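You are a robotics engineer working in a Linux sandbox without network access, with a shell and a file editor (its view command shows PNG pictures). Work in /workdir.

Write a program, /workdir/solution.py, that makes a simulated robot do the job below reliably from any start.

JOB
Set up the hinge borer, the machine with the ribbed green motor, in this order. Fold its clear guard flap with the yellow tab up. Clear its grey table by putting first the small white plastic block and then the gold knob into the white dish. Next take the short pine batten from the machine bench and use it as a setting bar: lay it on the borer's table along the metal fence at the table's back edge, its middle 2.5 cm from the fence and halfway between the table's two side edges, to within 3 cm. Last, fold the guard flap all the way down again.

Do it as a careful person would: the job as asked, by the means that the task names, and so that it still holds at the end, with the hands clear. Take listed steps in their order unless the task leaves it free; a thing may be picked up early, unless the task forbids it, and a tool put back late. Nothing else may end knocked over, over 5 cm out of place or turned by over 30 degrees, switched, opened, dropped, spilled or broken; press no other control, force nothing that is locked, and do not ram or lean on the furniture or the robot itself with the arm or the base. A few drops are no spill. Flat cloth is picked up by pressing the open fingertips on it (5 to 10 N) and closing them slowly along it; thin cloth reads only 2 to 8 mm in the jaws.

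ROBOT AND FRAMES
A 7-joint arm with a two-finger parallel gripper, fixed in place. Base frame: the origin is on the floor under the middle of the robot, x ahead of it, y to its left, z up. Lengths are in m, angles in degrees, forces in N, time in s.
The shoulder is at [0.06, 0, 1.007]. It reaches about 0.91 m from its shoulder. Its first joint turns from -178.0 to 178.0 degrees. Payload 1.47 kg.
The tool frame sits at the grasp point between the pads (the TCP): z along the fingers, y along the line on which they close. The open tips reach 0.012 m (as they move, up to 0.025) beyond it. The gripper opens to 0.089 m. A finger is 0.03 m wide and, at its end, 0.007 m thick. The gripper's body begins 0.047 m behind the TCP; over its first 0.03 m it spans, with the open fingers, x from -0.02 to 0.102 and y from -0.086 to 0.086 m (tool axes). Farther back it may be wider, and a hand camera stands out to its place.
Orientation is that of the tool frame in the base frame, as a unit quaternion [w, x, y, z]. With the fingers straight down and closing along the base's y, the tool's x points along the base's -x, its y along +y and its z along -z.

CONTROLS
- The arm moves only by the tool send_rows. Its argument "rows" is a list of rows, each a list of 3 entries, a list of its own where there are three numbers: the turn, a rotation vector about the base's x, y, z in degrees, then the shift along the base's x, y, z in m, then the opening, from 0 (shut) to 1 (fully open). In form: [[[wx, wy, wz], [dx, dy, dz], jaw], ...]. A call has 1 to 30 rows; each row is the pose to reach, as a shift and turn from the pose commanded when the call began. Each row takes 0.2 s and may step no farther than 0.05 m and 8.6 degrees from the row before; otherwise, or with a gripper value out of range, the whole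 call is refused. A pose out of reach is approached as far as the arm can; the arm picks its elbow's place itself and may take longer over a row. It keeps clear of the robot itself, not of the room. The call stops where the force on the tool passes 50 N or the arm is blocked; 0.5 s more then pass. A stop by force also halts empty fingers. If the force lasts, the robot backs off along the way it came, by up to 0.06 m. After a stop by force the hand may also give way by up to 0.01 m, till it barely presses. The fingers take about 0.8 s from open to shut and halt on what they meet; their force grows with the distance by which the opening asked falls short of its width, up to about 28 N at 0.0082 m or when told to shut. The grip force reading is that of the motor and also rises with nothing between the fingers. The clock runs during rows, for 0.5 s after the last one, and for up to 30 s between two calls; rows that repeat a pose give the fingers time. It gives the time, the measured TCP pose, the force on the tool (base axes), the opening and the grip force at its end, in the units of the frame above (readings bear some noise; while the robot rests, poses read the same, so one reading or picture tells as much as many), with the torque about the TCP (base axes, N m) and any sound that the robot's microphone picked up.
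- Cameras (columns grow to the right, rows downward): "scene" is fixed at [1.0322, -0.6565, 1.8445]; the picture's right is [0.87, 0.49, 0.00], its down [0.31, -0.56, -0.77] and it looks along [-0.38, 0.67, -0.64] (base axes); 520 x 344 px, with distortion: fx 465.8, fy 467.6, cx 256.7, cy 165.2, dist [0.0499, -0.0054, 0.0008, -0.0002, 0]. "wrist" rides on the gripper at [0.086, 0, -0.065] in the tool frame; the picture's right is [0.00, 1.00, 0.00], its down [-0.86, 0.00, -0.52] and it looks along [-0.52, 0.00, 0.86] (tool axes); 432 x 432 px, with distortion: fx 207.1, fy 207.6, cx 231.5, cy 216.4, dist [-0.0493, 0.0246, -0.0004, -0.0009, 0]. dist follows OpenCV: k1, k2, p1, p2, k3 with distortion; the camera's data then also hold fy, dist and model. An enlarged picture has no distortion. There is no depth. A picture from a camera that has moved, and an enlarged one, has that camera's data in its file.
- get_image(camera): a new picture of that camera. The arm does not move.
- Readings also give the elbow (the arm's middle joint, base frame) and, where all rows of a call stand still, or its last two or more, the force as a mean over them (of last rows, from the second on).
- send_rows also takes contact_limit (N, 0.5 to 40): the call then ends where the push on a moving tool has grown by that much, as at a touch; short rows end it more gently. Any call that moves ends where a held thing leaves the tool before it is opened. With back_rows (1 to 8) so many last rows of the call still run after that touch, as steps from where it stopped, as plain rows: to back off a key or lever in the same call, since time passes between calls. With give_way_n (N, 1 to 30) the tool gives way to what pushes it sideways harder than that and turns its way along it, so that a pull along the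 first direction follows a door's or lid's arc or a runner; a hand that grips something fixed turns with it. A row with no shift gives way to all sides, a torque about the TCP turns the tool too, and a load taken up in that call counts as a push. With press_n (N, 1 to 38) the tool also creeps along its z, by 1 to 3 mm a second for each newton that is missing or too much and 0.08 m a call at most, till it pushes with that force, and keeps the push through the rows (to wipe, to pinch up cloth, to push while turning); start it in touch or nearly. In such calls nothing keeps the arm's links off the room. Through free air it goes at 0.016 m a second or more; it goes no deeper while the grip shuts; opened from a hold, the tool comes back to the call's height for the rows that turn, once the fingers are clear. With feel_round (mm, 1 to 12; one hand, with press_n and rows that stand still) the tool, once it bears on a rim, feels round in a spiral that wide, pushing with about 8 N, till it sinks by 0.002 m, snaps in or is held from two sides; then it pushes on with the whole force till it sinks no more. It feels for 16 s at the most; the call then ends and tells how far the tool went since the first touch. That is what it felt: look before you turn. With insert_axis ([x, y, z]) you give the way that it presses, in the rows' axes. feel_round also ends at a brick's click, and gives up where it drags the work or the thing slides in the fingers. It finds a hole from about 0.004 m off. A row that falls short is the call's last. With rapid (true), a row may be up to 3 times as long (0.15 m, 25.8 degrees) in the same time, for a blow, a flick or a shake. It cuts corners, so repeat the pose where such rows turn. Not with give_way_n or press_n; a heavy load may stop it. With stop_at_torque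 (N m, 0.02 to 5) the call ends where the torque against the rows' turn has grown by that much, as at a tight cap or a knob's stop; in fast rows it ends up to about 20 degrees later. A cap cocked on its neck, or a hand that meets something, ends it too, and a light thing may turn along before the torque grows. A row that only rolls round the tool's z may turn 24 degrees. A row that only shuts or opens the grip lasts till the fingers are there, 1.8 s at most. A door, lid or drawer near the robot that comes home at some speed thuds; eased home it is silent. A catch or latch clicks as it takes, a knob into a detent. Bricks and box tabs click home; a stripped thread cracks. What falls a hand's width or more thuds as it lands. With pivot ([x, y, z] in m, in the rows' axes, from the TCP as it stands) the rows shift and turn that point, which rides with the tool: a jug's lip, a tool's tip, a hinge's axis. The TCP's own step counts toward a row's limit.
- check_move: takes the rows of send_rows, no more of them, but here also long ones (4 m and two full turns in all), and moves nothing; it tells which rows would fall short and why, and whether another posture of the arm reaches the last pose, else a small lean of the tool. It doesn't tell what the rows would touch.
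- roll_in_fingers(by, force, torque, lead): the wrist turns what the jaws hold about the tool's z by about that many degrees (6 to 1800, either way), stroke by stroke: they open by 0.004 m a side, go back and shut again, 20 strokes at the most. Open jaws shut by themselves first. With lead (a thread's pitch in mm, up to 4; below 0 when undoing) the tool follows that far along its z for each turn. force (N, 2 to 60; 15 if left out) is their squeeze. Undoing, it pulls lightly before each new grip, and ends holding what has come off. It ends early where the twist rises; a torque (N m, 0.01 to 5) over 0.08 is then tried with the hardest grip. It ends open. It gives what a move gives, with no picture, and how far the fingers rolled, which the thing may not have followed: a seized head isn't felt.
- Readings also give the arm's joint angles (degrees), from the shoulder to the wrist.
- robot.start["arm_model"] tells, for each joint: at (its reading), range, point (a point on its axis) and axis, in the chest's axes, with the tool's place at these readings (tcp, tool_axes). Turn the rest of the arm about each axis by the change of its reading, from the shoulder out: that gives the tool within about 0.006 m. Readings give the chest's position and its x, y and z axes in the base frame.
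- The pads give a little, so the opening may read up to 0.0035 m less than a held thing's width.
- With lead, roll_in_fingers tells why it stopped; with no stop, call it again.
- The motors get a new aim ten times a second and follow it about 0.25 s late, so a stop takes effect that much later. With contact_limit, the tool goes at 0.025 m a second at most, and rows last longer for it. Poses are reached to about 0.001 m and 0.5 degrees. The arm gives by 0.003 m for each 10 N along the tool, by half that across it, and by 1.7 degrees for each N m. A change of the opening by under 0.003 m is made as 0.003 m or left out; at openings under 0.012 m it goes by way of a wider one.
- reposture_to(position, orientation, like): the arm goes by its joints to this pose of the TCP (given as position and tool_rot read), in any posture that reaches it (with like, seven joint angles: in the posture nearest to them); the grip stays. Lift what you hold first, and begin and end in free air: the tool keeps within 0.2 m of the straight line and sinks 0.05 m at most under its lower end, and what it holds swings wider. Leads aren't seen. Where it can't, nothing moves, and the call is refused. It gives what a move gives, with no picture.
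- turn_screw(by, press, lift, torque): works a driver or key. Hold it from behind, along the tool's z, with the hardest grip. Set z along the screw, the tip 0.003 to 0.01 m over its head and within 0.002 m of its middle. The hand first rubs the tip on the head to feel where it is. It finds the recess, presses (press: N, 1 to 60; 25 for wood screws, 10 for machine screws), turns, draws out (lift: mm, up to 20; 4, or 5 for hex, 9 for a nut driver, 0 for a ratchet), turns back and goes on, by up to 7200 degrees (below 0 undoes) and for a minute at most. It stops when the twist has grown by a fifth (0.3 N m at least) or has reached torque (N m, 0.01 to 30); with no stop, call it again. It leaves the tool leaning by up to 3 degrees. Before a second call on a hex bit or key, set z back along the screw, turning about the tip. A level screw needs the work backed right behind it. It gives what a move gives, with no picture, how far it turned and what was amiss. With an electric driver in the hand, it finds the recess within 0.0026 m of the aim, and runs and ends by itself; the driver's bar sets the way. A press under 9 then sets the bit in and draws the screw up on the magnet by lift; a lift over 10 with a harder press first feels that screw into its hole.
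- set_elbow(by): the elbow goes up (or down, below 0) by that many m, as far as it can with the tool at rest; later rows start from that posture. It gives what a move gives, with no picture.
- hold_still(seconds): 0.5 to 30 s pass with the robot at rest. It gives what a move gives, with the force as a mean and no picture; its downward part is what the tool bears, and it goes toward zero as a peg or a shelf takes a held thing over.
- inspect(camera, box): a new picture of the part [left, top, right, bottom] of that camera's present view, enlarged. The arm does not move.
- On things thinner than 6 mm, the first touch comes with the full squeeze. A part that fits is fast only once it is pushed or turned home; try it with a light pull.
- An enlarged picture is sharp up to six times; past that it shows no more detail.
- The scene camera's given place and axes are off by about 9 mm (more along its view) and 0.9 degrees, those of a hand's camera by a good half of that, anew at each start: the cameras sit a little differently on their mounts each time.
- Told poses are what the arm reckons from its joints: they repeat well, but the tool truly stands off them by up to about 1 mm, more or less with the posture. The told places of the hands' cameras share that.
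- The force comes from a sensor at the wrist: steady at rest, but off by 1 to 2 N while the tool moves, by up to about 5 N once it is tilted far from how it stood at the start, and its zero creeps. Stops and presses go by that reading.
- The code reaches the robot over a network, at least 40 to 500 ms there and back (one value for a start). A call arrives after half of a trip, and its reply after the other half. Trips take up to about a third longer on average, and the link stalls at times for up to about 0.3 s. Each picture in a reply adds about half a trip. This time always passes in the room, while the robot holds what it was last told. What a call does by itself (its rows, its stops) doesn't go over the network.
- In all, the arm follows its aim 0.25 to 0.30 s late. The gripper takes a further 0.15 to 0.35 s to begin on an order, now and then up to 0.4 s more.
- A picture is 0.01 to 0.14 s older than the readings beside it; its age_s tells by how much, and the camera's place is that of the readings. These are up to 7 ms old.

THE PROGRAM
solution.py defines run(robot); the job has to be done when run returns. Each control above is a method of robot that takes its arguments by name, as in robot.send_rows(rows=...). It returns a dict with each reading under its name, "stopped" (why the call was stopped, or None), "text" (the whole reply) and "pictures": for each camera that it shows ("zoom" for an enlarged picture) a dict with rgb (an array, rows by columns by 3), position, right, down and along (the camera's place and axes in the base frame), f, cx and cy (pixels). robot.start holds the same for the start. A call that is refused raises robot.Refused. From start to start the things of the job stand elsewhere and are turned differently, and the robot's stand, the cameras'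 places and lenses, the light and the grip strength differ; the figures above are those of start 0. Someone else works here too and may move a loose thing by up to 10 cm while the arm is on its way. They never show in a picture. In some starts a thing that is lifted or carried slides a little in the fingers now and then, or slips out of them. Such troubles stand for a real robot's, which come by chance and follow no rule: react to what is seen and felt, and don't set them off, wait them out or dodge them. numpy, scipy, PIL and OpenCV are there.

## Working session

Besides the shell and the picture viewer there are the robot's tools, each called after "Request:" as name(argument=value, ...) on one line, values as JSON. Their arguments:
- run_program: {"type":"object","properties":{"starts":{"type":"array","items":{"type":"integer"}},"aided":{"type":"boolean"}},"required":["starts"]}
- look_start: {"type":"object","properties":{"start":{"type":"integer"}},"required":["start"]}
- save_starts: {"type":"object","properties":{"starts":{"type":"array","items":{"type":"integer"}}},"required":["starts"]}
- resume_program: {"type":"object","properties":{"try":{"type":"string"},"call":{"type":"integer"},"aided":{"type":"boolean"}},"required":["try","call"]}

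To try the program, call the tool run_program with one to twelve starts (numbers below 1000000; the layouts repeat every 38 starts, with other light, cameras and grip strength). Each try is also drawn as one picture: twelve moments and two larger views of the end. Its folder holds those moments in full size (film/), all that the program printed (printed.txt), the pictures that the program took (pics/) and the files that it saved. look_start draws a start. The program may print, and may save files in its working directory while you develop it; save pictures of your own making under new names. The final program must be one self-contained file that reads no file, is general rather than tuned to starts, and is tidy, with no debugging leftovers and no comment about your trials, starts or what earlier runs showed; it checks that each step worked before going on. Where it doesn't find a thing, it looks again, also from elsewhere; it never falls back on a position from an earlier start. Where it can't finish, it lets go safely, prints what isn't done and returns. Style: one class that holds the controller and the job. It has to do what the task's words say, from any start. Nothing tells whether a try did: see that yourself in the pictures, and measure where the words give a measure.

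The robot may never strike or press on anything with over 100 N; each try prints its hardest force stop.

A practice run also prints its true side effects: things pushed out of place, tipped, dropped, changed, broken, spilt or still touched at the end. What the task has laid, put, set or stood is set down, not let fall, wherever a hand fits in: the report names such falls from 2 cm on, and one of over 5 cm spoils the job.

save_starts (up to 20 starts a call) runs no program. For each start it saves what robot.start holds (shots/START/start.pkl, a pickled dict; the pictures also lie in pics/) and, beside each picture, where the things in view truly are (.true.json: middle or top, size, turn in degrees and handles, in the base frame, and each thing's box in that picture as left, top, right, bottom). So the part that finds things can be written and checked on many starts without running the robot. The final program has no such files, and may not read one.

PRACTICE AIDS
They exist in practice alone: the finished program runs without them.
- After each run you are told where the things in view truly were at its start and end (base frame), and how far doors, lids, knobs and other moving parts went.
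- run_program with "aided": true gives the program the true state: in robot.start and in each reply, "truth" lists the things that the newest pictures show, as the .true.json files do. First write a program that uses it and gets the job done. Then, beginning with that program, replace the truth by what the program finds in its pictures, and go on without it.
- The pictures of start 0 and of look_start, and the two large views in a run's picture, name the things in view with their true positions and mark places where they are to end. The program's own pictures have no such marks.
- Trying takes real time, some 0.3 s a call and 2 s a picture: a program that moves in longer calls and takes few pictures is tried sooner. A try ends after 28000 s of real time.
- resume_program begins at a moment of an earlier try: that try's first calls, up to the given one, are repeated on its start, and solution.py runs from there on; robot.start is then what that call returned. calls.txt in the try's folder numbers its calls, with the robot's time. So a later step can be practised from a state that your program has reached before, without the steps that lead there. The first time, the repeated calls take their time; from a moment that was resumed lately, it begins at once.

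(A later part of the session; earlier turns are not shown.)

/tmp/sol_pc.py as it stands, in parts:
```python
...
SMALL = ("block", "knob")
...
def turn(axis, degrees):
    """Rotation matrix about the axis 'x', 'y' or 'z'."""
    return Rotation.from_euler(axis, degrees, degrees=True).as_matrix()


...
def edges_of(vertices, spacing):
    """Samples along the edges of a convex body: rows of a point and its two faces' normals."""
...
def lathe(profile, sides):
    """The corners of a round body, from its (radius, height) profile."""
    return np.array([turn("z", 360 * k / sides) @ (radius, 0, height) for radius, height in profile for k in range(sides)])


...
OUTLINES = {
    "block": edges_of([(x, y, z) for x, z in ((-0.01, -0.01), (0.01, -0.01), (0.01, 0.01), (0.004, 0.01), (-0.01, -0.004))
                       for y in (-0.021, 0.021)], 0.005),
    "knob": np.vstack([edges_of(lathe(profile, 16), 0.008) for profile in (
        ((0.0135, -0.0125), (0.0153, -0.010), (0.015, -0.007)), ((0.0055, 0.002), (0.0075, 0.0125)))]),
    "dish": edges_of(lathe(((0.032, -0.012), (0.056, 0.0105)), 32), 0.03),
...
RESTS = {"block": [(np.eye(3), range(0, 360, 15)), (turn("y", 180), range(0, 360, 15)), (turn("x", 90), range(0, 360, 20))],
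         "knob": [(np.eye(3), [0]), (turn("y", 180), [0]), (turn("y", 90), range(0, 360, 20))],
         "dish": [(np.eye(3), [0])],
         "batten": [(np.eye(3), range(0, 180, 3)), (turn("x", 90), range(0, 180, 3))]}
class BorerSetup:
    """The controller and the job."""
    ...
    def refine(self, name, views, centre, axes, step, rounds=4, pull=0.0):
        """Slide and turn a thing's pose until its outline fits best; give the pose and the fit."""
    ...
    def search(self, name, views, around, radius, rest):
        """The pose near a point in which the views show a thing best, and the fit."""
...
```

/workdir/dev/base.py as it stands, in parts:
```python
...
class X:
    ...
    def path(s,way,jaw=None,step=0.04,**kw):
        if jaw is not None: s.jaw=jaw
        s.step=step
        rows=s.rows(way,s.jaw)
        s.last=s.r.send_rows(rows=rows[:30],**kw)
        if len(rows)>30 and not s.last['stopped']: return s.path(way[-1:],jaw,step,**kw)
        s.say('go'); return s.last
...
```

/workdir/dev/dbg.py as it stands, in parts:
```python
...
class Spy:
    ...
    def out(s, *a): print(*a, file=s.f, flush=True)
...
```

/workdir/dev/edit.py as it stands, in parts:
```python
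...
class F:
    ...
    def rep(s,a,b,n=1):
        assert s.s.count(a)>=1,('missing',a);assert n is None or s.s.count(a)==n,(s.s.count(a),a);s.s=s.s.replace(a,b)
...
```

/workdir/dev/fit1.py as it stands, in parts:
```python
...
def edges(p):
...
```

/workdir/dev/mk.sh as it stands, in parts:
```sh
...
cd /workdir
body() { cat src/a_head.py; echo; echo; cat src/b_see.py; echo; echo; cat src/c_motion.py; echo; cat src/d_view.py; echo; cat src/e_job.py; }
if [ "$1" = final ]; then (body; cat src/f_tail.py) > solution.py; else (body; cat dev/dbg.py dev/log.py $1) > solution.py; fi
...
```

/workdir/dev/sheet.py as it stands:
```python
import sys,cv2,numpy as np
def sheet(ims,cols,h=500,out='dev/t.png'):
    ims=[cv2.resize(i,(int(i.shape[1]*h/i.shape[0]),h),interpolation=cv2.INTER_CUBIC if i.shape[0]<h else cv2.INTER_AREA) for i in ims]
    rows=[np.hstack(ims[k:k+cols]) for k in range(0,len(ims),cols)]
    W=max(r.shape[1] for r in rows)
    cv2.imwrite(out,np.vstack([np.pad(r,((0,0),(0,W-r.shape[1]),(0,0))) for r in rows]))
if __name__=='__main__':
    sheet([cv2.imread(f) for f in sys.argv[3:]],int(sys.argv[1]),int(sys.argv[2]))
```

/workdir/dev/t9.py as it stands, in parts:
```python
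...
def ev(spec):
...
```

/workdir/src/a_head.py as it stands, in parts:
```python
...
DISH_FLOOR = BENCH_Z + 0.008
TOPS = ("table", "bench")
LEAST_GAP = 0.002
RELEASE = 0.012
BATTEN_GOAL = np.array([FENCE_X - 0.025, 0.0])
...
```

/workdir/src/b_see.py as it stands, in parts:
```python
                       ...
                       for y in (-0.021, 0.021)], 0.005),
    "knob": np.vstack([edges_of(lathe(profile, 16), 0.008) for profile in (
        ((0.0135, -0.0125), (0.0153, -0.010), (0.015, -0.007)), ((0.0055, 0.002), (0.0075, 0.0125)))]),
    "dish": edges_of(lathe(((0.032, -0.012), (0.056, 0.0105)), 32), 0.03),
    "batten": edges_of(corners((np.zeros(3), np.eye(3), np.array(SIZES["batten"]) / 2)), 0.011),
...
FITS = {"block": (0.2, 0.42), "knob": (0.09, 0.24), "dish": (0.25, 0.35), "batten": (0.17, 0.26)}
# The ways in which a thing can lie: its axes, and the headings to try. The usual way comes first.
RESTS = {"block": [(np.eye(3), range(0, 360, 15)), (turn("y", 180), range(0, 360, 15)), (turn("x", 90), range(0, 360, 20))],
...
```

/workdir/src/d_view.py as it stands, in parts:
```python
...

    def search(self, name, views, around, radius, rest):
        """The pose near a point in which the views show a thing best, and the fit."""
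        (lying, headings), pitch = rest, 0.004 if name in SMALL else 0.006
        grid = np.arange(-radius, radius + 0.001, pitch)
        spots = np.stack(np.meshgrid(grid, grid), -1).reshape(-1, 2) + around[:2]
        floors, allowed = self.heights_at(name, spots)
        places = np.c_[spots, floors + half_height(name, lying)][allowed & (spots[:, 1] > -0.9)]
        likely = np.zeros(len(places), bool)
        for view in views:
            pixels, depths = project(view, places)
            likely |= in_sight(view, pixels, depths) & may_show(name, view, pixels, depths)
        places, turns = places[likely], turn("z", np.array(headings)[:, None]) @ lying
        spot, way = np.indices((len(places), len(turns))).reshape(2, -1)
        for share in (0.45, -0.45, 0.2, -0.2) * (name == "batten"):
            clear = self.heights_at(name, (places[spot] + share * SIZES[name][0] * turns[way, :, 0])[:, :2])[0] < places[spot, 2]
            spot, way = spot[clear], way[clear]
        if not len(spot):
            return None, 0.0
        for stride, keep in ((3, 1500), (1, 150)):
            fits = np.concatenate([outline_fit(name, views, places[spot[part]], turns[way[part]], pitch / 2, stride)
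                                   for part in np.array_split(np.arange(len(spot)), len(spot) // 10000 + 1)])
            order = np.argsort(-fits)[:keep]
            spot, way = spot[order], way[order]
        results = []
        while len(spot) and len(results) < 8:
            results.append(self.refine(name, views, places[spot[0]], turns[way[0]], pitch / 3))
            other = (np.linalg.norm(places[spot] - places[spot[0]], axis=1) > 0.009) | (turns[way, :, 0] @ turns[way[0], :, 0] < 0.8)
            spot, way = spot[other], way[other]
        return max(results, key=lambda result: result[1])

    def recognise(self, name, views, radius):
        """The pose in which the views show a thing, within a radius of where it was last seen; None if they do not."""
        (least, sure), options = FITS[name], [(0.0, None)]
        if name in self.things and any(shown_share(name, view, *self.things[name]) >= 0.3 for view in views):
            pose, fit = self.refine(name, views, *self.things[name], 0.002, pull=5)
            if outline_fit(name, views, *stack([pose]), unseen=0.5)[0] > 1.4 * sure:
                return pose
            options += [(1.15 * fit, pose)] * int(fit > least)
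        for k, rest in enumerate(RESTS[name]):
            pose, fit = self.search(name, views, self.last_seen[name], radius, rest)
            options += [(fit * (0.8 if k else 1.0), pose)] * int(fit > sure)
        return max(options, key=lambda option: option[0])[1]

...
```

```bash
cd /workdir; cat dev/t9.py; echo ------; cat dev/t8.py; echo ------; cat dev/fake.py; echo -----; cat dev/dbg.py dev/log.py; cat dev/edit.py; ls dev runs
```

```text
from v import *
C=load('dev/calib.pkl');D=[]
for f in runs('runs/01[123]*'):
    L=load(f)
    for i,P in enumerate(L):
        if P['cam']!='wrist' or P['n']==0 or not P['truth'] or (len(L)>26 and i>22 and i%4): continue
        P['o'],P['Rm'],P['mount']=C[f] if f in C else (L[-1]['o'],L[-1]['Rm'],L[-1]['mount'])
        T={t['name']:t for t in P['truth']}
        if 'hinge borer guard' in T: P['guard']=T['hinge borer guard']['now']
        if 'door knob' not in T or abs(T['door knob']['tilt'])>5 or (P['held'] and P['held'][0]=='knob'): continue
        j,v,tr=prep(P);ray=tr['knob'][0]-v.eye
        if shown_share('knob',v,*tr['knob'])<.6 or np.linalg.norm(ray)>min(.38,-ray[2]/.35): continue
        j.things=tr;D.append((f[7:-8].replace('_start','/')+f":{P['n']}",j,v,tr['knob']))
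def ev(spec):
    cap,stem,n1,n2,soft,faint=spec
    OUTLINES['knob']=np.vstack([edges_of(lathe(p,n),.008) for p,n in((cap,n1),(stem,n2)) if n]);LOOKS['knob']=('gold',(0,1,0),faint,soft)
    R=[]
    for tag,j,v,tr in D:
        p,ft=j.refine('knob',[v],*tr,.002,pull=5);e=np.linalg.norm(p[0]-tr[0])*1e3
        S=[j.search('knob',[v],tr[0],.13,rest) for rest in RESTS['knob']]
        es=np.linalg.norm(S[0][0][0]-tr[0])*1e3 if S[0][0] else 99
        far=tr[0]+(0,.16,0) if tr[0][1]<0.05 else tr[0]-(0,.16,0)
        fa=max(j.search('knob',[v],far,.125,rest)[1] for rest in RESTS['knob'])
        R.append((ft,e,es,max(S[1][1],S[2][1])/max(S[0][1],.01),fa))
    R=np.array(R)
    return f"{spec[2:]} fit{np.percentile(R[:,0],[0,5,50])} err{np.percentile(R[:,1],[50,90,100]).round(1)} search>6mm {(R[:,2]>6).sum()} otherrest{np.percentile(R[:,3],[50,90,100])} false{np.percentile(R[:,4],[50,90,100])}"
cap=((0.0135,-0.0125),(0.0153,-0.010),(0.015,-0.007));cap2=((0.0148,-0.0095),(0.0148,-0.0065));stem=((0.0055,0.002),(0.0075,0.0125))
if __name__=='__main__':
    from multiprocessing import Pool
    print(len(D))
    with Pool(2) as p:
        for r in p.imap(ev,[(cap,stem,16,16,.002,.15),(cap,stem,32,8,.002,.15),(cap,stem,32,0,.002,.15),(cap2,stem,32,8,.002,.15),(cap2,stem,32,0,.002,.15),(cap2,stem,32,8,.0015,.15)]): print(r,flush=True)
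------
"""recognise from one view with right and displaced priors"""
from v import *
from t5 import err
C=load('dev/calib.pkl')
def one(f):
    rng=np.random.default_rng(0);out=[];L=load(f)
    for i,P in enumerate(L):
        if P['cam']!='wrist' or P['n']==0 or not P['truth']: continue
        if f in C: P['o'],P['Rm'],P['mount']=C[f]
        else: P['o'],P['Rm'],P['mount']=L[-1]['o'],L[-1]['Rm'],L[-1]['mount']
        if len(L)>26 and i>22 and i%4: continue
        j,v,tr=prep(P);T={t['name']:t for t in P['truth']}
        for k,pose in tr.items():
            if FULL[k] not in T or abs(T[FULL[k]]['tilt'])>5 or (j.held and j.held[0]==k): continue
            ray=pose[0]-v.eye;sh=shown_share(k,v,*pose)
            if sh<(.3 if k=='batten' else .5) or np.linalg.norm(ray)>min(.36,-ray[2]/.35): continue
            if rng.random()>(.35 if k in('batten','dish') else .6): continue
            for mode in('same','moved'):
                j.things=dict(tr)
                for t in range(50):
                    c=pose[0]+(turn('z',rng.uniform(0,360))[:,0]*rng.uniform(.03,.1) if mode=='moved' else np.r_[rng.normal(0,.0015,2),0])
                    h,al=j.heights_at(k,np.array([c,pose[0]]))
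                    if al[0] and abs(h[0]-h[1])<.012: break
                else: continue
                j.things[k]=(c,turn('z',rng.uniform(-20,20)*(mode=='moved'))@pose[1]);j.last_seen[k]=c
                p=j.recognise(k,[v],.13)
                out.append(dict(r=f[5:-8],n=P['n'],k=k,mode=mode,sh=sh,steep=-unit(ray)[2],e=None if p is None else np.linalg.norm(p[0]-pose[0])*1e3,up=None if p is None else p[1][2,2],z=pose[0][2]))
    return out
if __name__=='__main__':
    from multiprocessing import Pool
    with Pool(2) as p: R=sum(p.map(one,runs(sys.argv[1]),1),[])
    for k in FULL:
        for mode in('same','moved'):
            S=[x for x in R if x['k']==k and x['mode']==mode]
            bad=[f"{x['r'][2:].replace('_start','/')}:{x['n']} s{x['sh']:.1f} v{x['steep']:.1f} "+('none' if x['e'] is None else f"e{x['e']:.0f} u{x['up']:.0f}") for x in S if (x['e'] is None or x['e']>7 or x['up']<.9) and (mode=='same' or (x['sh']>.85 and x['steep']>.6))]
            print(k,mode,len(S),'bad',len(bad),'; '.join(bad)[:700])
------
"""Kinematic stand-in: checks that the planner finds a way for every layout."""
import sys,json,pickle,time,numpy as np
src=''.join(open(f'src/{n}.py').read() for n in ('a_head','b_see','c_motion','d_view','e_job'))
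exec(compile(src,'sol','exec'))
open('/tmp/sol_fake.py','w').write(src)
np.set_printoptions(precision=3,suppress=True,linewidth=200)
class Fake:
    class Refused(Exception): pass
    def __init__(s,i):
        s.start=pickle.load(open(f'shots/{i}/start.pkl','rb'));s.T={}
        for c in ('scene','wrist'):
            for t in json.load(open(f'shots/{i}/pics/000_{c}.true.json'))['things']: s.T.setdefault(t['name'],t)
        s.q=np.array(s.start['joint angles']);s.w=.089;s.n=0;s.nrep=0;s.minroom=1
    def read(s,stopped=None):
        j=s.j;_,p,R,_=j.chain(s.q[None]);x,y,z,w=Rotation.from_matrix(j.axes@R[0]).as_quat()
        return {'position':j.origin+j.axes@p[0],'tool_rot':[w,x,y,z],'joint angles':s.q.copy(),'opening':s.w,'stopped':stopped}
    def send_rows(s,rows,contact_limit=None):
        j=s.j;p0,R0=j.pose;s.n+=1;fn=sys._getframe(2).f_code.co_name
        for w,d,jaw in rows:
            p=p0+np.array(d)@j.axes;R=Rotation.from_rotvec(np.array(w)@j.axes,degrees=True).as_matrix()@R0
            q,miss=j.reach(s.q[None],p,R,3)
            if miss[0]>.003: s.log.append(f'SHORT({fn})');return s.read('short')
            s.q=q[0];s.minroom=min(s.minroom,j.arm_room(q)[0])
            if fn=='set_down' and j.held and contact_limit:
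                n,c,a=j.held;cc=p+R@c;fl=DISH_FLOOR if n!='batten' else top_at(cc)
                if corners((cc,R@a,np.array(SIZES[n])/2))[:,2].min()<=fl: return s.read('touch')
            if fn=='drag' and contact_limit and d[2]<-.007: return s.read('touch')
        if len(rows)==3 and not np.any(rows[0][1]):
            s.w=jaw*.089
            if fn=='fold_guard' and jaw<.5: s.w=.05
            if fn=='take' and jaw==0: s.w=sys._getframe(2).f_locals['held']
        return s.read()
    def reposture_to(s,position,orientation,like): s.q=np.array(like);s.nrep+=1;return s.read()
def desc(pose):
    p,R=pose;z=R[:,2];pit=np.degrees(np.arccos(np.clip(-z[2],-1,1)));h=np.degrees(np.arctan2(z[1],z[0])) if pit>1 else heading_of(R)
    roll=heading_of(aim(h,pit).T@R);return f'h{h:.0f}/p{pit:.0f}/r{roll:.0f}'
class J(BorerSetup):
    def survey(s): pass
    def measure_guard(s,g): return g
    def look(s,n): return True
    def find(s,n):
        if n in s.last_seen and n=='batten':
            c=s.last_seen[n].copy();c[2]=(TABLE_Z if c[2]>.93 else BENCH_Z)+.014;s.things[n]=(c,s.things[n][1])
    def take(s,name,path,posture,held,wide):
        off=(path[2][0]-s.things[name][0])@s.things[name][1][:,0]
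        s.robot.log.append(f"{name}[{desc(path[2])} w{held*1e3:.0f}/{wide*1e3:.0f} gap{s.path_room(path[:3],wide,close=(*TOPS,name))*1e3:.0f}"+(f' off{off*1e3:.0f}]' if name=='batten' else ']'))
        return super().take(name,path,posture,held,wide)
    def set_down(s,*a):
        s.robot.log.append(f'>{desc(s.pose)}');super().set_down(*a)
    def sweep_out(s,n): 
        r=super().sweep_out(n);s.robot.log.append(f'SWEEP{r and s.things[n][0][:2]}')
        return r
    def drag(s,n): 
        super().drag(n);s.robot.log.append(f"DRAG{s.last_seen.get(n)}")
        if n not in s.last_seen: raise RuntimeError('drag')
        s.things[n]=(s.last_seen[n],s.things[n][1]);return True
    def push_batten(s): r=super().push_batten();s.robot.log.append(f'push{r}');return r
    def travel(s,g):
        r=super().travel(g)
        if not r: s.robot.log.append('NOROUTE')
        elif s.held: s.robot.log.append('jointcarry')
        return r
def make(i,jitter=None):
    f=Fake(i);j=J(f);f.j=j;f.log=[];tb=f.T['hinge borer table'];j.origin=np.array([*tb['top'][:2],0.]);j.axes=turn('z',tb['yaw']+90)
    j.things['knob']=(np.array([0.08,.1775,.9525]),np.eye(3))
    for n,k in (('corner block','block'),('door knob','knob'),('trinket dish','dish'),('pine batten','batten')):
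        if n in f.T: j.things[k]=((np.array(f.T[n]['centre'])-j.origin)@j.axes,j.axes.T@turn('z',f.T[n]['yaw']))
    return f,j
def one(i):
    f,j=make(i);t=time.time()
    try: j.run();res='ok'
    except RuntimeError as e: res='FAIL '+str(e)
    return f"{i} {res} {time.time()-t:.0f}s rep{f.nrep} room{f.minroom*1e3:.0f} "+' '.join(f.log)[:330]
if __name__=='__main__':
    from multiprocessing import Pool
    with Pool(2) as p:
        for r in p.imap(one,[int(a) for a in sys.argv[1:]] or range(38)): print(r,flush=True)
-----


# ---- development wrapper (not part of the solution) ----
import pickle, time
np.set_printoptions(precision=4, suppress=True, linewidth=200)
class Spy:
    def __init__(s, robot, verbose=True):
        s.r = robot; s.start = robot.start; s.Refused = robot.Refused; s.job = None; s.n = 0; s.truth = {}; s.pics = []; s.verbose = verbose
        s.eat(robot.start); s.f = open('moves.txt', 'w')
    def out(s, *a): print(*a, file=s.f, flush=True)
    def eat(s, r):
        for t in r.get('truth') or []: s.truth[t['name']] = t
    def __getattr__(s, name):
        f = getattr(s.r, name)
        def g(**kw):
            s.n += 1
            try: r = f(**kw)
            except s.Refused as e:
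                print(s.n, name, 'REFUSED', e); raise
            s.eat(r); j = s.job
            if name in ('get_image', 'inspect'):
                P = dict(r['pictures']['zoom' if name == 'inspect' else kw['camera']], cam=kw['camera'], n=s.n, truth=r.get('truth'), reading={k: v for k, v in j.reading.items() if k not in ('pictures', 'text', 'truth')}, guard=j.guard, held=j.held, o=j.origin, Rm=j.axes, mount=j.mount.copy(), things=dict(j.things), alltruth=dict(s.truth), width=j.width)
                s.pics.append(P)
            elif 'position' in r and s.verbose:
                old = j.reading; j.reading = r; p, R = j.pose; j.reading = old
                extra = {k: v for k, v in kw.items() if k not in ('rows', 'position', 'orientation', 'like')}
                dq = np.abs(np.array(kw['like']) - r['joint angles']).max().round(1) if 'like' in kw else ''
                snd = [l for l in r['text'].split('\n') if l.split(':')[0] not in ('time','position','tool_rot','contact_force','moment','opening','grasp_force','joint angles','elbow','chest position','chest axes','joints allow a turn about the tool\'s z of','stopped')]
                s.out(s.n, name[:4], f"t{r['time']:.0f}", p, 'z', R[:, 2].round(2), 'F', (np.array(r['contact_force']) @ j.axes).round(1), 'op', r['opening'], r['grasp_force'], 'q', np.round(r['joint angles']).astype(int).tolist(), dq, extra or '', (r['stopped'] or '')[:60], [l for l in snd if not l.startswith(('stopped','mean force'))] or '')
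            return r
        return g
    def true_frame(s):
        tb = s.truth['hinge borer table']
        return np.array([*tb['top'][:2], 0.]), turn('z', tb['yaw'] + 90)
    def true_things(s):
        j = s.job; out = {}
        for n, k in (('corner block', 'block'), ('door knob', 'knob'), ('trinket dish', 'dish'), ('pine batten', 'batten')):
            if n in s.truth:
                t = s.truth[n]; out[k] = ((np.array(t['centre']) - j.origin) @ j.axes, j.axes.T @ turn('z', t['yaw']))
        return out
    def save(s): pickle.dump(s.pics, open('log.pkl', 'wb'))
def aided(robot):
    s = Spy(robot); j = BorerSetup(s); s.job = j
    j.origin, j.axes = s.true_frame(); j.things = s.true_things()
    return s, j

def to(j, path):
    pl = j.plan_posture(path)
    if pl is None: print('NO PLAN', path[0][0]); return False
    ok = j.travel(pl[0])
    if not ok: print('NO TRAVEL')
    return ok
def touch(j, d, L, tag):
    p, R = j.pose; j.glide([(p + L * np.array(d, float), R)], 0.0012, contact_limit=2.5); pp = j.pose[0]
    print('==TOUCH', tag, pp, bool(j.reading['stopped']), 'model', {k: round(float(v), 4) for k, v in j.gaps(hand_boxes(j.reading['opening']), pp[None], j.pose[1][None]).items() if v < .012})
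    j.glide([(p, R)], 0.005)


FULL = dict(block='corner block', knob='door knob', dish='trinket dish', batten='pine batten')
def desc(pose):
    p,R=pose;z=R[:,2];pit=np.degrees(np.arccos(np.clip(-z[2],-1,1)));h=np.degrees(np.arctan2(z[1],z[0])) if pit>1 else heading_of(R)
    roll=heading_of(aim(h,pit).T@R);return f'h{h:.0f}/p{pit:.0f}/r{roll:.0f}'
class Logged(BorerSetup):
    ev = None
    def say(self, *a, key=None):
        self.robot.out('##', *a)
        if key: self.ev = (self.ev or []) + [f'{self.robot.n}:{key}']
    def err(self, name, pose):
        t = self.robot.truth.get(FULL[name])
        if pose is None: return 'NONE'
        s = f'{(pose[0]*1e3).round()} h{heading_of(pose[1]):.0f} up{pose[1][2].round(1)}'
        if t:
            e = (pose[0] - (np.array(t['centre']) - self.origin) @ self.axes) * 1e3
            s += f" err{e.round(1)} {wrap(heading_of(self.axes @ pose[1]) - t['yaw'], 180):.0f} tilt{t['tilt']:.0f}"
            if np.linalg.norm(e) > 6: self.say(key=f'ERR-{name}{np.linalg.norm(e):.0f}')
        return s
    def recognise(self, name, views, radius):
        p = super().recognise(name, views, radius)
        self.say('recognise', name, len(views), radius, self.err(name, p), p and 'fit %.2f shown %.2f' % (outline_fit(name, views, p[0][None], p[1][None])[0], shown_share(name, views[-1], *p)), key=None if p else 'none-' + name)
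        return p
    def measure_borer(self, views):
        q = super().measure_borer(views); s = ''
        if 'hinge borer table' in self.robot.truth:
            o, R = self.robot.true_frame(); s = (((self.origin - o) @ R)[:2] * 1e3).round(1), round(wrap(heading_of(self.axes) - heading_of(R)), 2)
        self.say('measure', len(views), round(q, 2), s, np.degrees(self.mount[:3]), self.mount[3:] * 1e3); self.q = q; return q
    def guard_angle(self, e):
        a = super().guard_angle(e); t = self.robot.truth.get('hinge borer guard', {}).get('now')
        self.say('guard', e, a, t, key=f'guard{a if a is None else round(a)}'); return a
    def take(self, name, path, *a):
        self.say('TAKE', name, desc(path[2]), a[1:]); r = super().take(name, path, *a); self.say('TOOK', r, key=f'take-{name}-{desc(path[2])}-{r}'); return r
    def still_held(self):
        r = super().still_held()
        if not r: self.say('LOST', key='LOST')
        return r
    def travel(self, g):
        r = super().travel(g)
        if not r: self.say('NOROUTE', key='NOROUTE')
        return r
    def go_to_view(self, *a, **k):
        r = super().go_to_view(*a, **k); self.say('VIEW', r, desc(self.pose), key=None if r else 'NOVIEW'); return r
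def _wrap(n):
    def g(self, *a, **k):
        self.say(n, [x for x in a if isinstance(x, str)], key=n if n in ('sweep_out', 'drag', 'push_batten') else None); return getattr(BorerSetup, n)(self, *a, **k)
    setattr(Logged, n, g)
for _n in ('sweep_out', 'drag', 'push_batten', 'find', 'put_down_in_dish', 'check_dish', 'withdraw', 'lay_batten', 'fold_guard'): _wrap(_n)
def run(robot):
    s = Spy(robot); j = Logged(s); s.job = j
    try: j.run()
    finally:
        s.save(); print(f"q{getattr(j, 'q', 0):.2f} t{j.reading['time']:.0f} n{s.n}", *(j.ev or []))
import re
class F:
    def __init__(s,p): s.p=p;s.s=open(p).read()
    def __enter__(s): return s
    def __exit__(s,*a):
        if a[0] is None: open(s.p,'w').write(s.s)
    def rep(s,a,b,n=1):
        assert s.s.count(a)>=1,('missing',a);assert n is None or s.s.count(a)==n,(s.s.count(a),a);s.s=s.s.replace(a,b)
    def sub(s,name,new):
        m=re.search(r'    def '+name+r'\(.*?(?=\n    def |\n    @|\n    # -----|\n\n\ndef |\Z)',s.s,re.S);assert m,name
        s.s=s.s[:m.start()]+(new.strip('\n')+'\n' if new.strip() else '')+s.s[m.end()+(0 if new.strip() else 1):]
    def fun(s,name,new):
        m=re.search(r'\ndef '+name+r'\(.*?(?=\n\n\n|\n*\Z)',s.s,re.S);assert m,name
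        s.s=s.s[:m.start()]+('\n'+new.strip('\n') if new.strip() else '')+s.s[m.end()+(0 if new.strip() else 2):]
dev:
aid.py
ba1.py
base.py
c.py
calib.pkl
cam.py
dbg.py
ds.py
e1.py
e14.npy
e2.py
e3.py
e4.py
e5.py
e6.py
e7.py
e8.py
edit.py
fake.py
fit1.py
gaps.py
kin.py
kin0.py
log.py
m0.png
m12.png
m24.png
m36.png
mk.sh
mont.py
names.py
ov.py
ov2.py
ovl.py
pc.py
sheet.py
show.py
t.png
t.py
t1.py
t2.py
t3.py
t4.py
t5.py
t6.py
t7.py
t8.py
t9.py
v.py

runs:
003_start1
004_start26
005_start14
006_start15
007_start15
008_start16
009_start36
010_start14
011_start10
011_start13
011_start22
011_start29
011_start4
011_start5
011_start8
011_start9
012_start38
012_start39
012_start40
012_start41
012_start44
012_start45
012_start49
012_start50
012_start53
012_start54
012_start55
012_start56
013_start42
013_start47
013_start48
013_start60
```

```bash
cd /workdir; export OMP_NUM_THREADS=1 OPENBLAS_NUM_THREADS=1; cat dev/v.py; cat > dev/t10.py <<'E'
from t9 import *
OUTLINES['knob']=edges_of(lathe(cap2,32),.008)
def one(d):
    tag,j,v,tr=d;out=[]
    p,ft=j.refine('knob',[v],*tr,.002,pull=5)
    for dy in (.16,-.16,.3,-.3):
        far=tr[0]+(0,dy,0)
        for k,rest in enumerate(RESTS['knob']):
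            p,f=j.search('knob',[v],far,.125,rest)
            if f>.2: out.append((round(f,2),k,tag,(p[0]*1e3).round().tolist(),j.guard))
    return ft,tag,out
if __name__=='__main__':
    from multiprocessing import Pool
    with Pool(2) as p: R=p.map(one,D)
    print(sorted((round(r[0],2),r[1]) for r in R)[:14])
    for o in sorted(sum((r[2] for r in R),[]),reverse=True)[:40]: print(o)
E
time python3 dev/t10.py
```

```text
"""v.py NAME RUN:n,n ... : pictures with the true (green) and believed-after (magenta) outline"""
from pc import *
def prep(P):
    j=job();j.origin,j.axes,j.mount=P['o'],P['Rm'],P['mount'];j.reading=P['reading'];j.held=P['held'];j.guard=P['guard'];j.things=dict(P['things'])
    j.last_seen={k:v[0] for k,v in j.things.items()}
    tr={k:((np.array(P['alltruth'][n]['centre'])-j.origin)@j.axes,j.axes.T@turn('z',P['alltruth'][n]['yaw'])) for k,n in FULL.items() if n in P['alltruth']}
    return j,j.settle(j.view_of(P)),tr
if __name__=='__main__':
    name=sys.argv[1];ims=[]
    for a in sys.argv[2:]:
        r,ns=a.split(':');L=load(glob.glob(f'runs/{r}/log.pkl')[0])
        for P in L:
            if str(P['n']) not in ns.split(','): continue
            j,v,tr=prep(P);im=cv2.resize(rgb(v),None,fx=2,fy=2,interpolation=cv2.INTER_CUBIC);s=''
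            pose=j.recognise(name,[v],.13) if name in j.last_seen else None
            for p,col in((tr.get(name),(0,255,0)),(pose,(255,0,255))):
                if p: dots(im,contour(v,OUTLINES[name],p[0][None],p[1][None],name in('block','batten'))[3],2,col,1.6);s+=' %.2f'%outline_fit(name,[v],p[0][None],p[1][None])[0]
            cv2.putText(im,f"{r[4:]}/{P['n']}{s}",(2,26),0,.9,(0,0,255),2);ims.append(im)
    sheet(ims,min(3,len(ims)) if len(ims)!=4 else 2,600)
[(np.float64(0.19), '1/5:68'), (np.float64(0.2), '3/47:96'), (np.float64(0.22), '1/5:64'), (np.float64(0.24), '1/4:89'), (np.float64(0.25), '3/48:92'), (np.float64(0.27), '1/13:125'), (np.float64(0.27), '2/39:16'), (np.float64(0.28), '2/39:26'), (np.float64(0.28), '2/44:8'), (np.float64(0.29), '1/5:19'), (np.float64(0.29), '1/8:56'), (np.float64(0.32), '2/39:24'), (np.float64(0.32), '2/40:11'), (np.float64(0.32), '2/54:24')]
(np.float64(0.61), 2, '2/53:14', [86.0, 400.0, 893.0], -0.0)
(np.float64(0.61), 2, '2/53:14', [86.0, 400.0, 893.0], -0.0)
(np.float64(0.61), 2, '2/45:8', [78.0, 412.0, 893.0], -0.0)
(np.float64(0.6), 2, '3/47:69', [172.0, 403.0, 893.0], 100.0)
(np.float64(0.6), 2, '3/47:69', [172.0, 403.0, 893.0], 100.0)
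(np.float64(0.6), 2, '1/8:50', [120.0, 413.0, 893.0], 100.0)
(np.float64(0.6), 2, '1/8:50', [120.0, 413.0, 893.0], 100.0)
(np.float64(0.6), 2, '1/13:48', [81.0, 412.0, 893.0], 100.0)
(np.float64(0.6), 2, '1/13:48', [81.0, 412.0, 893.0], 100.0)
(np.float64(0.59), 2, '3/48:68', [155.0, 401.0, 893.0], 99.9)
(np.float64(0.59), 2, '3/48:68', [155.0, 401.0, 893.0], 99.9)
(np.float64(0.59), 2, '2/49:21', [47.0, 405.0, 893.0], -0.0)
(np.float64(0.59), 2, '2/49:21', [47.0, 405.0, 893.0], -0.0)
(np.float64(0.58), 2, '2/49:12', [73.0, 413.0, 893.0], -0.0)
(np.float64(0.58), 2, '2/49:12', [73.0, 413.0, 893.0], -0.0)
(np.float64(0.57), 2, '3/48:92', [-52.0, -297.0, 893.0], 99.9)
(np.float64(0.57), 2, '3/48:92', [-52.0, -297.0, 893.0], 99.9)
(np.float64(0.57), 2, '1/29:94', [168.0, 414.0, 893.0], 99.5)
(np.float64(0.57), 2, '1/29:94', [168.0, 414.0, 893.0], 99.5)
(np.float64(0.56), 2, '3/48:34', [142.0, 414.0, 893.0], 99.9)
(np.float64(0.56), 2, '2/44:8', [122.0, 422.0, 893.0], -0.0)
(np.float64(0.56), 2, '1/4:60', [163.0, 421.0, 893.0], 99.8)
(np.float64(0.56), 2, '1/29:76', [128.0, 417.0, 893.0], 99.5)
(np.float64(0.56), 2, '1/29:76', [128.0, 417.0, 893.0], 99.5)
(np.float64(0.55), 2, '1/5:9', [90.0, 403.0, 893.0], -0.0)
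(np.float64(0.55), 2, '1/5:9', [90.0, 403.0, 893.0], -0.0)
(np.float64(0.54), 2, '2/45:18', [144.0, 413.0, 893.0], -0.0)
(np.float64(0.54), 2, '1/8:76', [-106.0, -312.0, 921.0], 100.0)
(np.float64(0.54), 2, '1/4:53', [170.0, 418.0, 893.0], 99.8)
(np.float64(0.53), 2, '2/53:23', [115.0, 424.0, 893.0], -0.0)
(np.float64(0.53), 2, '2/53:23', [115.0, 424.0, 893.0], -0.0)
(np.float64(0.53), 2, '2/39:16', [96.0, 411.0, 893.0], -0.0)
(np.float64(0.52), 2, '2/41:13', [79.0, 412.0, 893.0], -0.0)
(np.float64(0.52), 2, '1/29:84', [163.0, 404.0, 893.0], 99.5)
(np.float64(0.52), 2, '1/29:84', [163.0, 404.0, 893.0], 99.5)
(np.float64(0.52), 2, '1/29:100', [163.0, 403.0, 893.0], 99.5)
(np.float64(0.52), 2, '1/29:100', [163.0, 403.0, 893.0], 99.5)
(np.float64(0.52), 2, '1/10:63', [151.0, 421.0, 893.0], 99.9)
(np.float64(0.51), 2, '1/29:82', [144.0, 419.0, 893.0], 99.5)
(np.float64(0.51), 2, '1/29:82', [144.0, 419.0, 893.0], 99.5)
real	0m26.347s
user	0m38.667s
sys	0m1.354s
```

```bash
cd /workdir; export OMP_NUM_THREADS=1 OPENBLAS_NUM_THREADS=1; cat dev/c.py; python3 dev/c.py knob:11/5:68 knob:13/47:96 knob:11/5:64 knob:11/4:89 knob:13/48:92 knob:11/13:125 knob:12/39:16 knob:12/44:8
```

```text
"""c.py NAME:RUN:n ... : crops with the true (green) and best searched (magenta) outline"""
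from v import *
C=load('dev/calib.pkl');ims=[]
for a in sys.argv[1:]:
    name,r,n=a.split(':');f=glob.glob(f"runs/0*{r.replace('/','_start')}/log.pkl")[0];L=load(f);P=[P for P in L if P['n']==int(n)][0]
    P['o'],P['Rm'],P['mount']=C[f] if f in C else (L[-1]['o'],L[-1]['Rm'],L[-1]['mount'])
    j,v,tr=prep(P);j.things=dict(tr);t,ft=j.refine(name,[v],*tr[name],.002,pull=5)
    R=[j.search(name,[v],tr[name][0],.1,rest) for rest in RESTS[name]];pose,fit=max(R,key=lambda x:x[1])
    px,d=project(v,tr[name][0]);h=max(SIZES[name])*1.1*207/d;size=300;sc=size/2/h
    M=np.array([[sc,0,-(px[0]-h)*sc],[0,sc,-(px[1]-h)*sc]]);im=cv2.warpAffine(rgb(v),M,(size,size),flags=cv2.INTER_CUBIC)
    for p,col in((t,(0,255,0)),(pose,(255,0,255))):
        if p: dots(im,(contour(v,OUTLINES[name],p[0][None],p[1][None],name in('block','batten'))[3]-px+h)*sc,1,col,1.3)
    cv2.putText(im,f"{r}:{n} {ft:.2f} | "+' '.join('%.2f'%x[1] for x in R),(2,14),0,.45,(0,0,255),1);ims.append(im)
sheet(ims,min(5,len(ims)),300)
```

View /workdir/dev/t.png

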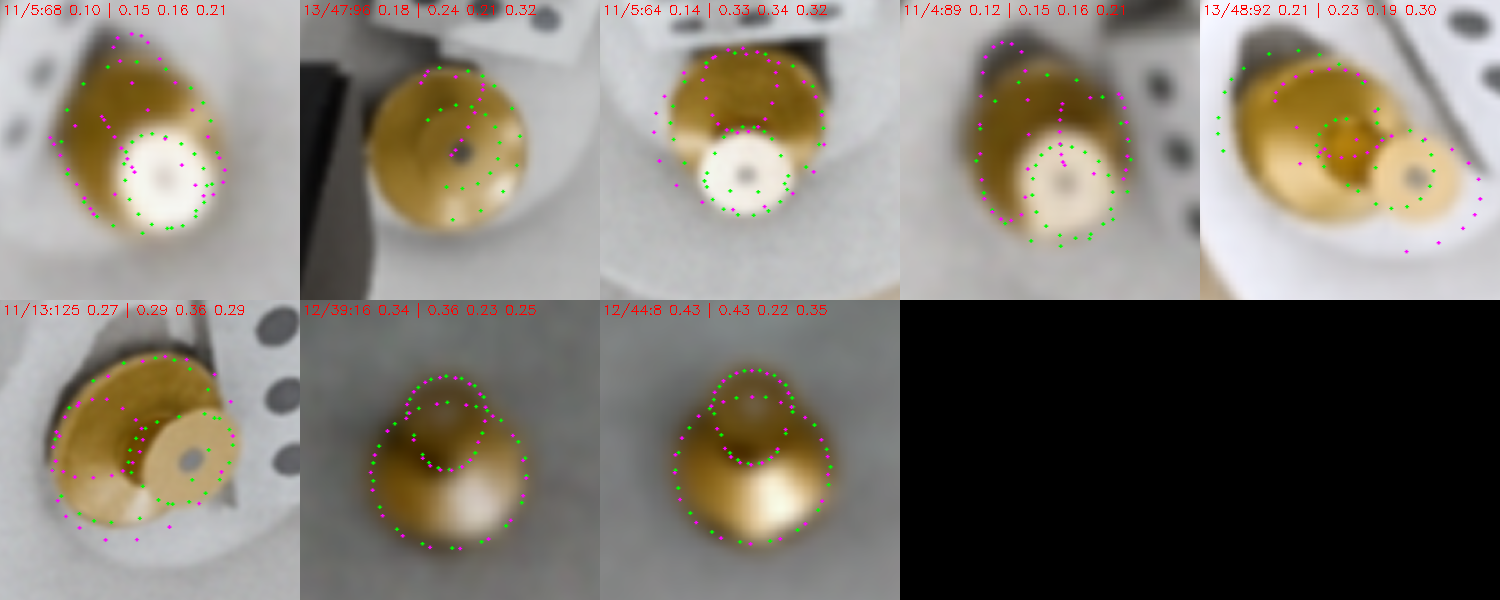

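```bash
cd /workdir; export OMP_NUM_THREADS=1 OPENBLAS_NUM_THREADS=1; cat dev/pc.py | head -40; cat > dev/t10.py <<'E'
from t9 import *
import pc
G=BorerSetup.search.__globals__
c0=G['contour']
def contour2(view, edges, places, axes, creases):
    r=c0(view,edges,places,axes,creases)
    if not MODE[0] or abs(edges[:,0]).max()>.016: return r
    pose,sample=r[:2];eyes=np.einsum("ni,nij->nj", view.eye - places, axes)[pose];p=edges[sample,0];d=p-eyes
    hit=p+d*((-0.008-p[:,2:])/d[:,2:]);keep=(p[:,2]<-.005)|(np.linalg.norm(hit[:,:2],axis=1)>.016)
    if MODE[0]==2:
        hit=p+d*((0.010-p[:,2:])/d[:,2:]);keep&=(p[:,2]>-.005)|(np.linalg.norm(hit[:,:2],axis=1)>.009)
    return tuple(x[keep] for x in r)
G['contour']=contour2;MODE=[0]
def ev2(a): MODE[0]=a[0];return str(a[0])+ev(a[1])
hull=((0.0148,-0.0095),(0.0148,-0.0065),(0.0075,0.0125))
if __name__=='__main__':
    from multiprocessing import Pool
    with Pool(2) as p:
        for r in p.imap(ev2,[(1,(cap2,stem,32,8,.002,.15)),(2,(cap2,stem,32,8,.002,.15)),(1,(cap2,stem,32,16,.002,.15)),(2,(cap2,stem,32,16,.002,.15)),(0,(hull,stem,32,0,.002,.15)),(0,(cap2,stem,32,8,.002,.15))]): print(r,flush=True)
E
time python3 dev/t10.py
```

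```text
"""offline perception harness"""
import sys,json,pickle,time,glob,numpy as np
src=''.join(open(f'src/{n}.py').read()+'\n\n' for n in ('a_head','b_see','c_motion','d_view','e_job'))
open('/tmp/sol_pc.py','w').write(src)
exec(compile(src,'/tmp/sol_pc.py','exec'))
from sheet import sheet
np.set_printoptions(precision=2,suppress=True,linewidth=200)
FULL=dict(block='corner block',knob='door knob',dish='trinket dish',batten='pine batten')
class R:
    def __init__(s,start): s.start=start
S0=pickle.load(open('shots/0/start.pkl','rb'))
def job(): return BorerSetup(R(S0))
def shot(i):
    s=pickle.load(open(f'shots/{i}/start.pkl','rb'));T={}
    for c in ('scene','wrist'):
        for t in json.load(open(f'shots/{i}/pics/000_{c}.true.json'))['things']: T.setdefault(t['name'],t)
    return s,T
def frame(T):
    tb=T['hinge borer table'];return np.array([*tb['top'][:2],0.]),turn('z',tb['yaw']+90)
def runs(pat='runs/01[12]*'): return sorted(glob.glob(pat+'/log.pkl'))
def load(f): return pickle.load(open(f,'rb'))
def frame_err(j,o,Rm): return np.r_[((j.origin-o)@Rm)[:2]*1e3,wrap(heading_of(j.axes)-heading_of(Rm))]
def rgb(view):
    M=np.linalg.inv(np.float32([[1 / 3, 1, -0.5], [1 / 3, 0, 1], [1 / 3, -1, -0.5]]))
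    return np.clip(np.exp(view.image@M)-12,0,255).astype(np.uint8)[:,:,::-1].copy()
def dots(im,px,sc,col,r=1):
    for u in px: cv2.circle(im,tuple(np.round(((u+.5)*sc-.5)*16).clip(-1e5,1e5).astype(int).tolist()),int(r*16),col,-1,cv2.LINE_AA,4)
1(32, 8, 0.002, 0.15) fit[0.19 0.27 0.45] err[1.3 2.3 3.8] search>6mm 0 otherrest[0.97 1.16 1.66] false[0.   0.21 0.51]
2(32, 8, 0.002, 0.15) fit[0.2  0.29 0.47] err[1.  2.2 2.9] search>6mm 0 otherrest[0.95 1.08 1.4 ] false[0.   0.21 0.51]
1(32, 16, 0.002, 0.15) fit[0.19 0.26 0.45] err[1.1 2.3 3.8] search>6mm 0 otherrest[0.94 1.06 1.64] false[0.   0.2  0.48]
2(32, 16, 0.002, 0.15) fit[0.2  0.29 0.47] err[1.  2.2 3. ] search>6mm 0 otherrest[0.9  1.04 1.38] false[0.   0.2  0.48]
0(32, 0, 0.002, 0.15) fit[0.16 0.24 0.47] err[1.  2.1 3. ] search>6mm 0 otherrest[0.99 1.17 1.83] false[0.  0.2 0.4]
0(32, 8, 0.002, 0.15) fit[0.15 0.25 0.42] err[1.  2.3 3.5] search>6mm 3 otherrest[0.91 1.22 2.44] false[0.   0.21 0.51]
real	1m39.431s
user	2m46.932s
sys	0m1.877s
```

```bash
cd /workdir; export OMP_NUM_THREADS=1 OPENBLAS_NUM_THREADS=1; python3 - <<'E'
import sys;sys.path.insert(0,'dev')
from edit import F
with F('src/b_see.py') as f:
    f.rep('''    "knob": np.vstack([edges_of(lathe(profile, 16), 0.008) for profile in (
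        ((0.0135, -0.0125), (0.0153, -0.010), (0.015, -0.007)), ((0.0055, 0.002), (0.0075, 0.0125)))]),
''','''    "knob": edges_of(lathe(((0.0148, -0.0095), (0.0148, -0.0065), (0.0075, 0.0125)), 32), 0.008),
''')
    i=f.s.index('# The ways in which a thing can lie')
    f.s=f.s[:i]+'''# The ways in which a thing can lie: its axes, the headings to try, and the weight of a fit in that way.
RESTS = {"block": [(np.eye(3), range(0, 360, 15), 1.0), (turn("y", 180), range(0, 360, 15), 0.8),
                   (turn("x", 90), range(0, 360, 20), 0.8)],
         "knob": [(np.eye(3), [0], 1.0), (turn("y", 180), [0], 0.6), (turn("y", 90), range(0, 360, 20), 0.6)],
         "dish": [(np.eye(3), [0], 1.0)],
         "batten": [(np.eye(3), range(0, 180, 3), 1.0), (turn("x", 90), range(0, 180, 3), 0.8)]}
'''
with F('src/d_view.py') as f:
    f.rep('def search(self, name, views, around, radius, rest):','def search(self, name, views, around, radius, lying, headings):')
    f.rep('(lying, headings), pitch = rest, 0.004 if name in SMALL else 0.006','pitch = 0.004 if name in SMALL else 0.006')
    f.rep('''        for k, rest in enumerate(RESTS[name]):
            pose, fit = self.search(name, views, self.last_seen[name], radius, rest)
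            options += [(fit * (0.8 if k else 1.0), pose)] * int(fit > sure)
''','''        for lying, headings, weight in RESTS[name]:
            pose, fit = self.search(name, views, self.last_seen[name], radius, lying, headings)
            options += [(weight * fit, pose)] * int(weight * fit > sure)
''')
E
sed -i 's/,rest) for rest in/,*rest[:2]) for rest in/g; s/,rest)\[1\] for rest in/,*rest[:2])[1] for rest in/' dev/t9.py dev/c.py
cat > dev/t10.py <<'E'
from t9 import *
def one(d):
    tag,j,v,tr=d;out=[]
    p,ft=j.refine('knob',[v],*tr,.002,pull=5)
    for dy in (.16,-.16,.3,-.3):
        far=tr[0]+(0,dy,0)
        for k,rest in enumerate(RESTS['knob']):
            p,f=j.search('knob',[v],far,.125,*rest[:2]);f*=rest[2]
            if f>.15: out.append((round(float(f),2),k,tag,tuple((p[0]*1e3).round().tolist()),float(j.guard)))
    return ft,tag,out
if __name__=='__main__':
    from multiprocessing import Pool
    with Pool(2) as p: R=p.map(one,D)
    print(sorted((round(float(r[0]),2),r[1]) for r in R)[:14])
    for o in sorted(set(sum((r[2] for r in R),[])),reverse=True)[:30]: print(o)
E
time python3 dev/t10.py; time python3 dev/t8.py 'runs/01[123]*'
```

```text
[(0.16, '1/5:68'), (0.18, '3/48:92'), (0.2, '1/5:64'), (0.23, '1/5:51'), (0.24, '1/4:89'), (0.24, '1/8:56'), (0.28, '3/60:50'), (0.3, '3/60:48'), (0.32, '2/50:6'), (0.33, '2/39:16'), (0.33, '2/40:11'), (0.34, '1/22:24'), (0.34, '2/54:24'), (0.35, '2/39:24')]
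(0.32, 2, '3/47:69', (153.0, 408.0, 893.0), 100.0)
(0.31, 2, '1/29:76', (120.0, 414.0, 893.0), 99.5)
(0.3, 2, '1/29:94', (156.0, 404.0, 893.0), 99.5)
(0.29, 2, '2/45:18', (158.0, 405.0, 893.0), -0.0)
(0.28, 2, '3/48:68', (155.0, 402.0, 893.0), 99.9)
(0.27, 2, '3/60:60', (141.0, 409.0, 893.0), 99.8)
(0.27, 2, '3/48:34', (131.0, 424.0, 893.0), 99.9)
(0.27, 0, '2/53:14', (102.0, 413.0, 892.0), -0.0)
(0.26, 2, '2/55:28', (33.0, 405.0, 893.0), -0.0)
(0.26, 2, '2/49:21', (55.0, 410.0, 893.0), -0.0)
(0.26, 2, '2/45:8', (97.0, 407.0, 893.0), -0.0)
(0.26, 2, '1/10:63', (158.0, 404.0, 893.0), 99.9)
(0.26, 0, '3/47:69', (184.0, 413.0, 892.0), 100.0)
(0.26, 0, '2/45:8', (104.0, 413.0, 892.0), -0.0)
(0.25, 2, '2/53:23', (99.0, 406.0, 893.0), -0.0)
(0.25, 2, '2/39:16', (95.0, 408.0, 893.0), -0.0)
(0.25, 0, '2/44:8', (105.0, 412.0, 892.0), -0.0)
(0.25, 0, '1/8:56', (122.0, 411.0, 892.0), 100.0)
(0.25, 0, '1/5:9', (104.0, 414.0, 892.0), -0.0)
(0.25, 0, '1/29:76', (129.0, 413.0, 892.0), 99.5)
(0.25, 0, '1/13:54', (29.0, 412.0, 892.0), 100.0)
(0.24, 2, '3/48:92', (-52.0, -295.0, 893.0), 99.9)
(0.24, 2, '2/53:14', (100.0, 411.0, 893.0), -0.0)
(0.24, 2, '1/4:60', (167.0, 398.0, 893.0), 99.8)
(0.24, 2, '1/13:54', (29.0, 408.0, 893.0), 100.0)
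(0.24, 0, '2/49:21', (66.0, 418.0, 892.0), -0.0)
(0.24, 0, '2/39:16', (105.0, 417.0, 892.0), -0.0)
(0.24, 0, '1/13:48', (75.0, 411.0, 892.0), 100.0)
(0.23, 2, '2/44:8', (100.0, 407.0, 893.0), -0.0)
(0.23, 2, '2/44:21', (149.0, 403.0, 893.0), -0.0)
block same 71 bad 1 1/22:20 s1.0 v1.0 none
block moved 71 bad 7 1/22:20 s1.0 v1.0 none; 1/22:234 s1.0 v0.7 e30 u1; 2/39:11 s1.0 v0.9 none; 2/50:6 s1.0 v0.7 none; 2/55:30 s1.0 v0.9 none; 3/47:41 s1.0 v0.8 none; 3/60:13 s1.0 v0.9 none
knob same 57 bad 0 
knob moved 57 bad 2 1/5:51 s1.0 v0.8 none; 1/5:68 s1.0 v0.9 none
dish same 16 bad 0 
dish moved 16 bad 0 
batten same 29 bad 0 
batten moved 29 bad 1 3/60:86 s1.0 v0.9 e16 u1
real	0m22.044s
user	0m36.410s
sys	0m0.765s

real	1m24.710s
user	2m36.540s
sys	0m3.482s
```

```bash
cd /workdir; export OMP_NUM_THREADS=1 OPENBLAS_NUM_THREADS=1; python3 - <<'E'
import sys;sys.path.insert(0,'dev')
from edit import F
with F('src/d_view.py') as f:
    f.rep('[allowed & (spots[:, 1] > -0.9)]','[allowed & (spots[:, 1] > WORK_SPAN[0]) & (spots[:, 1] < WORK_SPAN[1])]')
with F('src/a_head.py') as f:
    f.rep('TOPS = ("table", "bench")\n','TOPS = ("table", "bench")\nWORK_SPAN = (-0.9, 0.35)                    # the stretch of the bench on which things are looked for\n')
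E
python3 dev/c.py block:11/22:20 block:12/39:11 block:12/50:6 block:12/55:30 block:13/47:41 block:13/60:13 block:11/22:234 knob:11/5:51 batten:13/60:86
```

```text
(no output)
```

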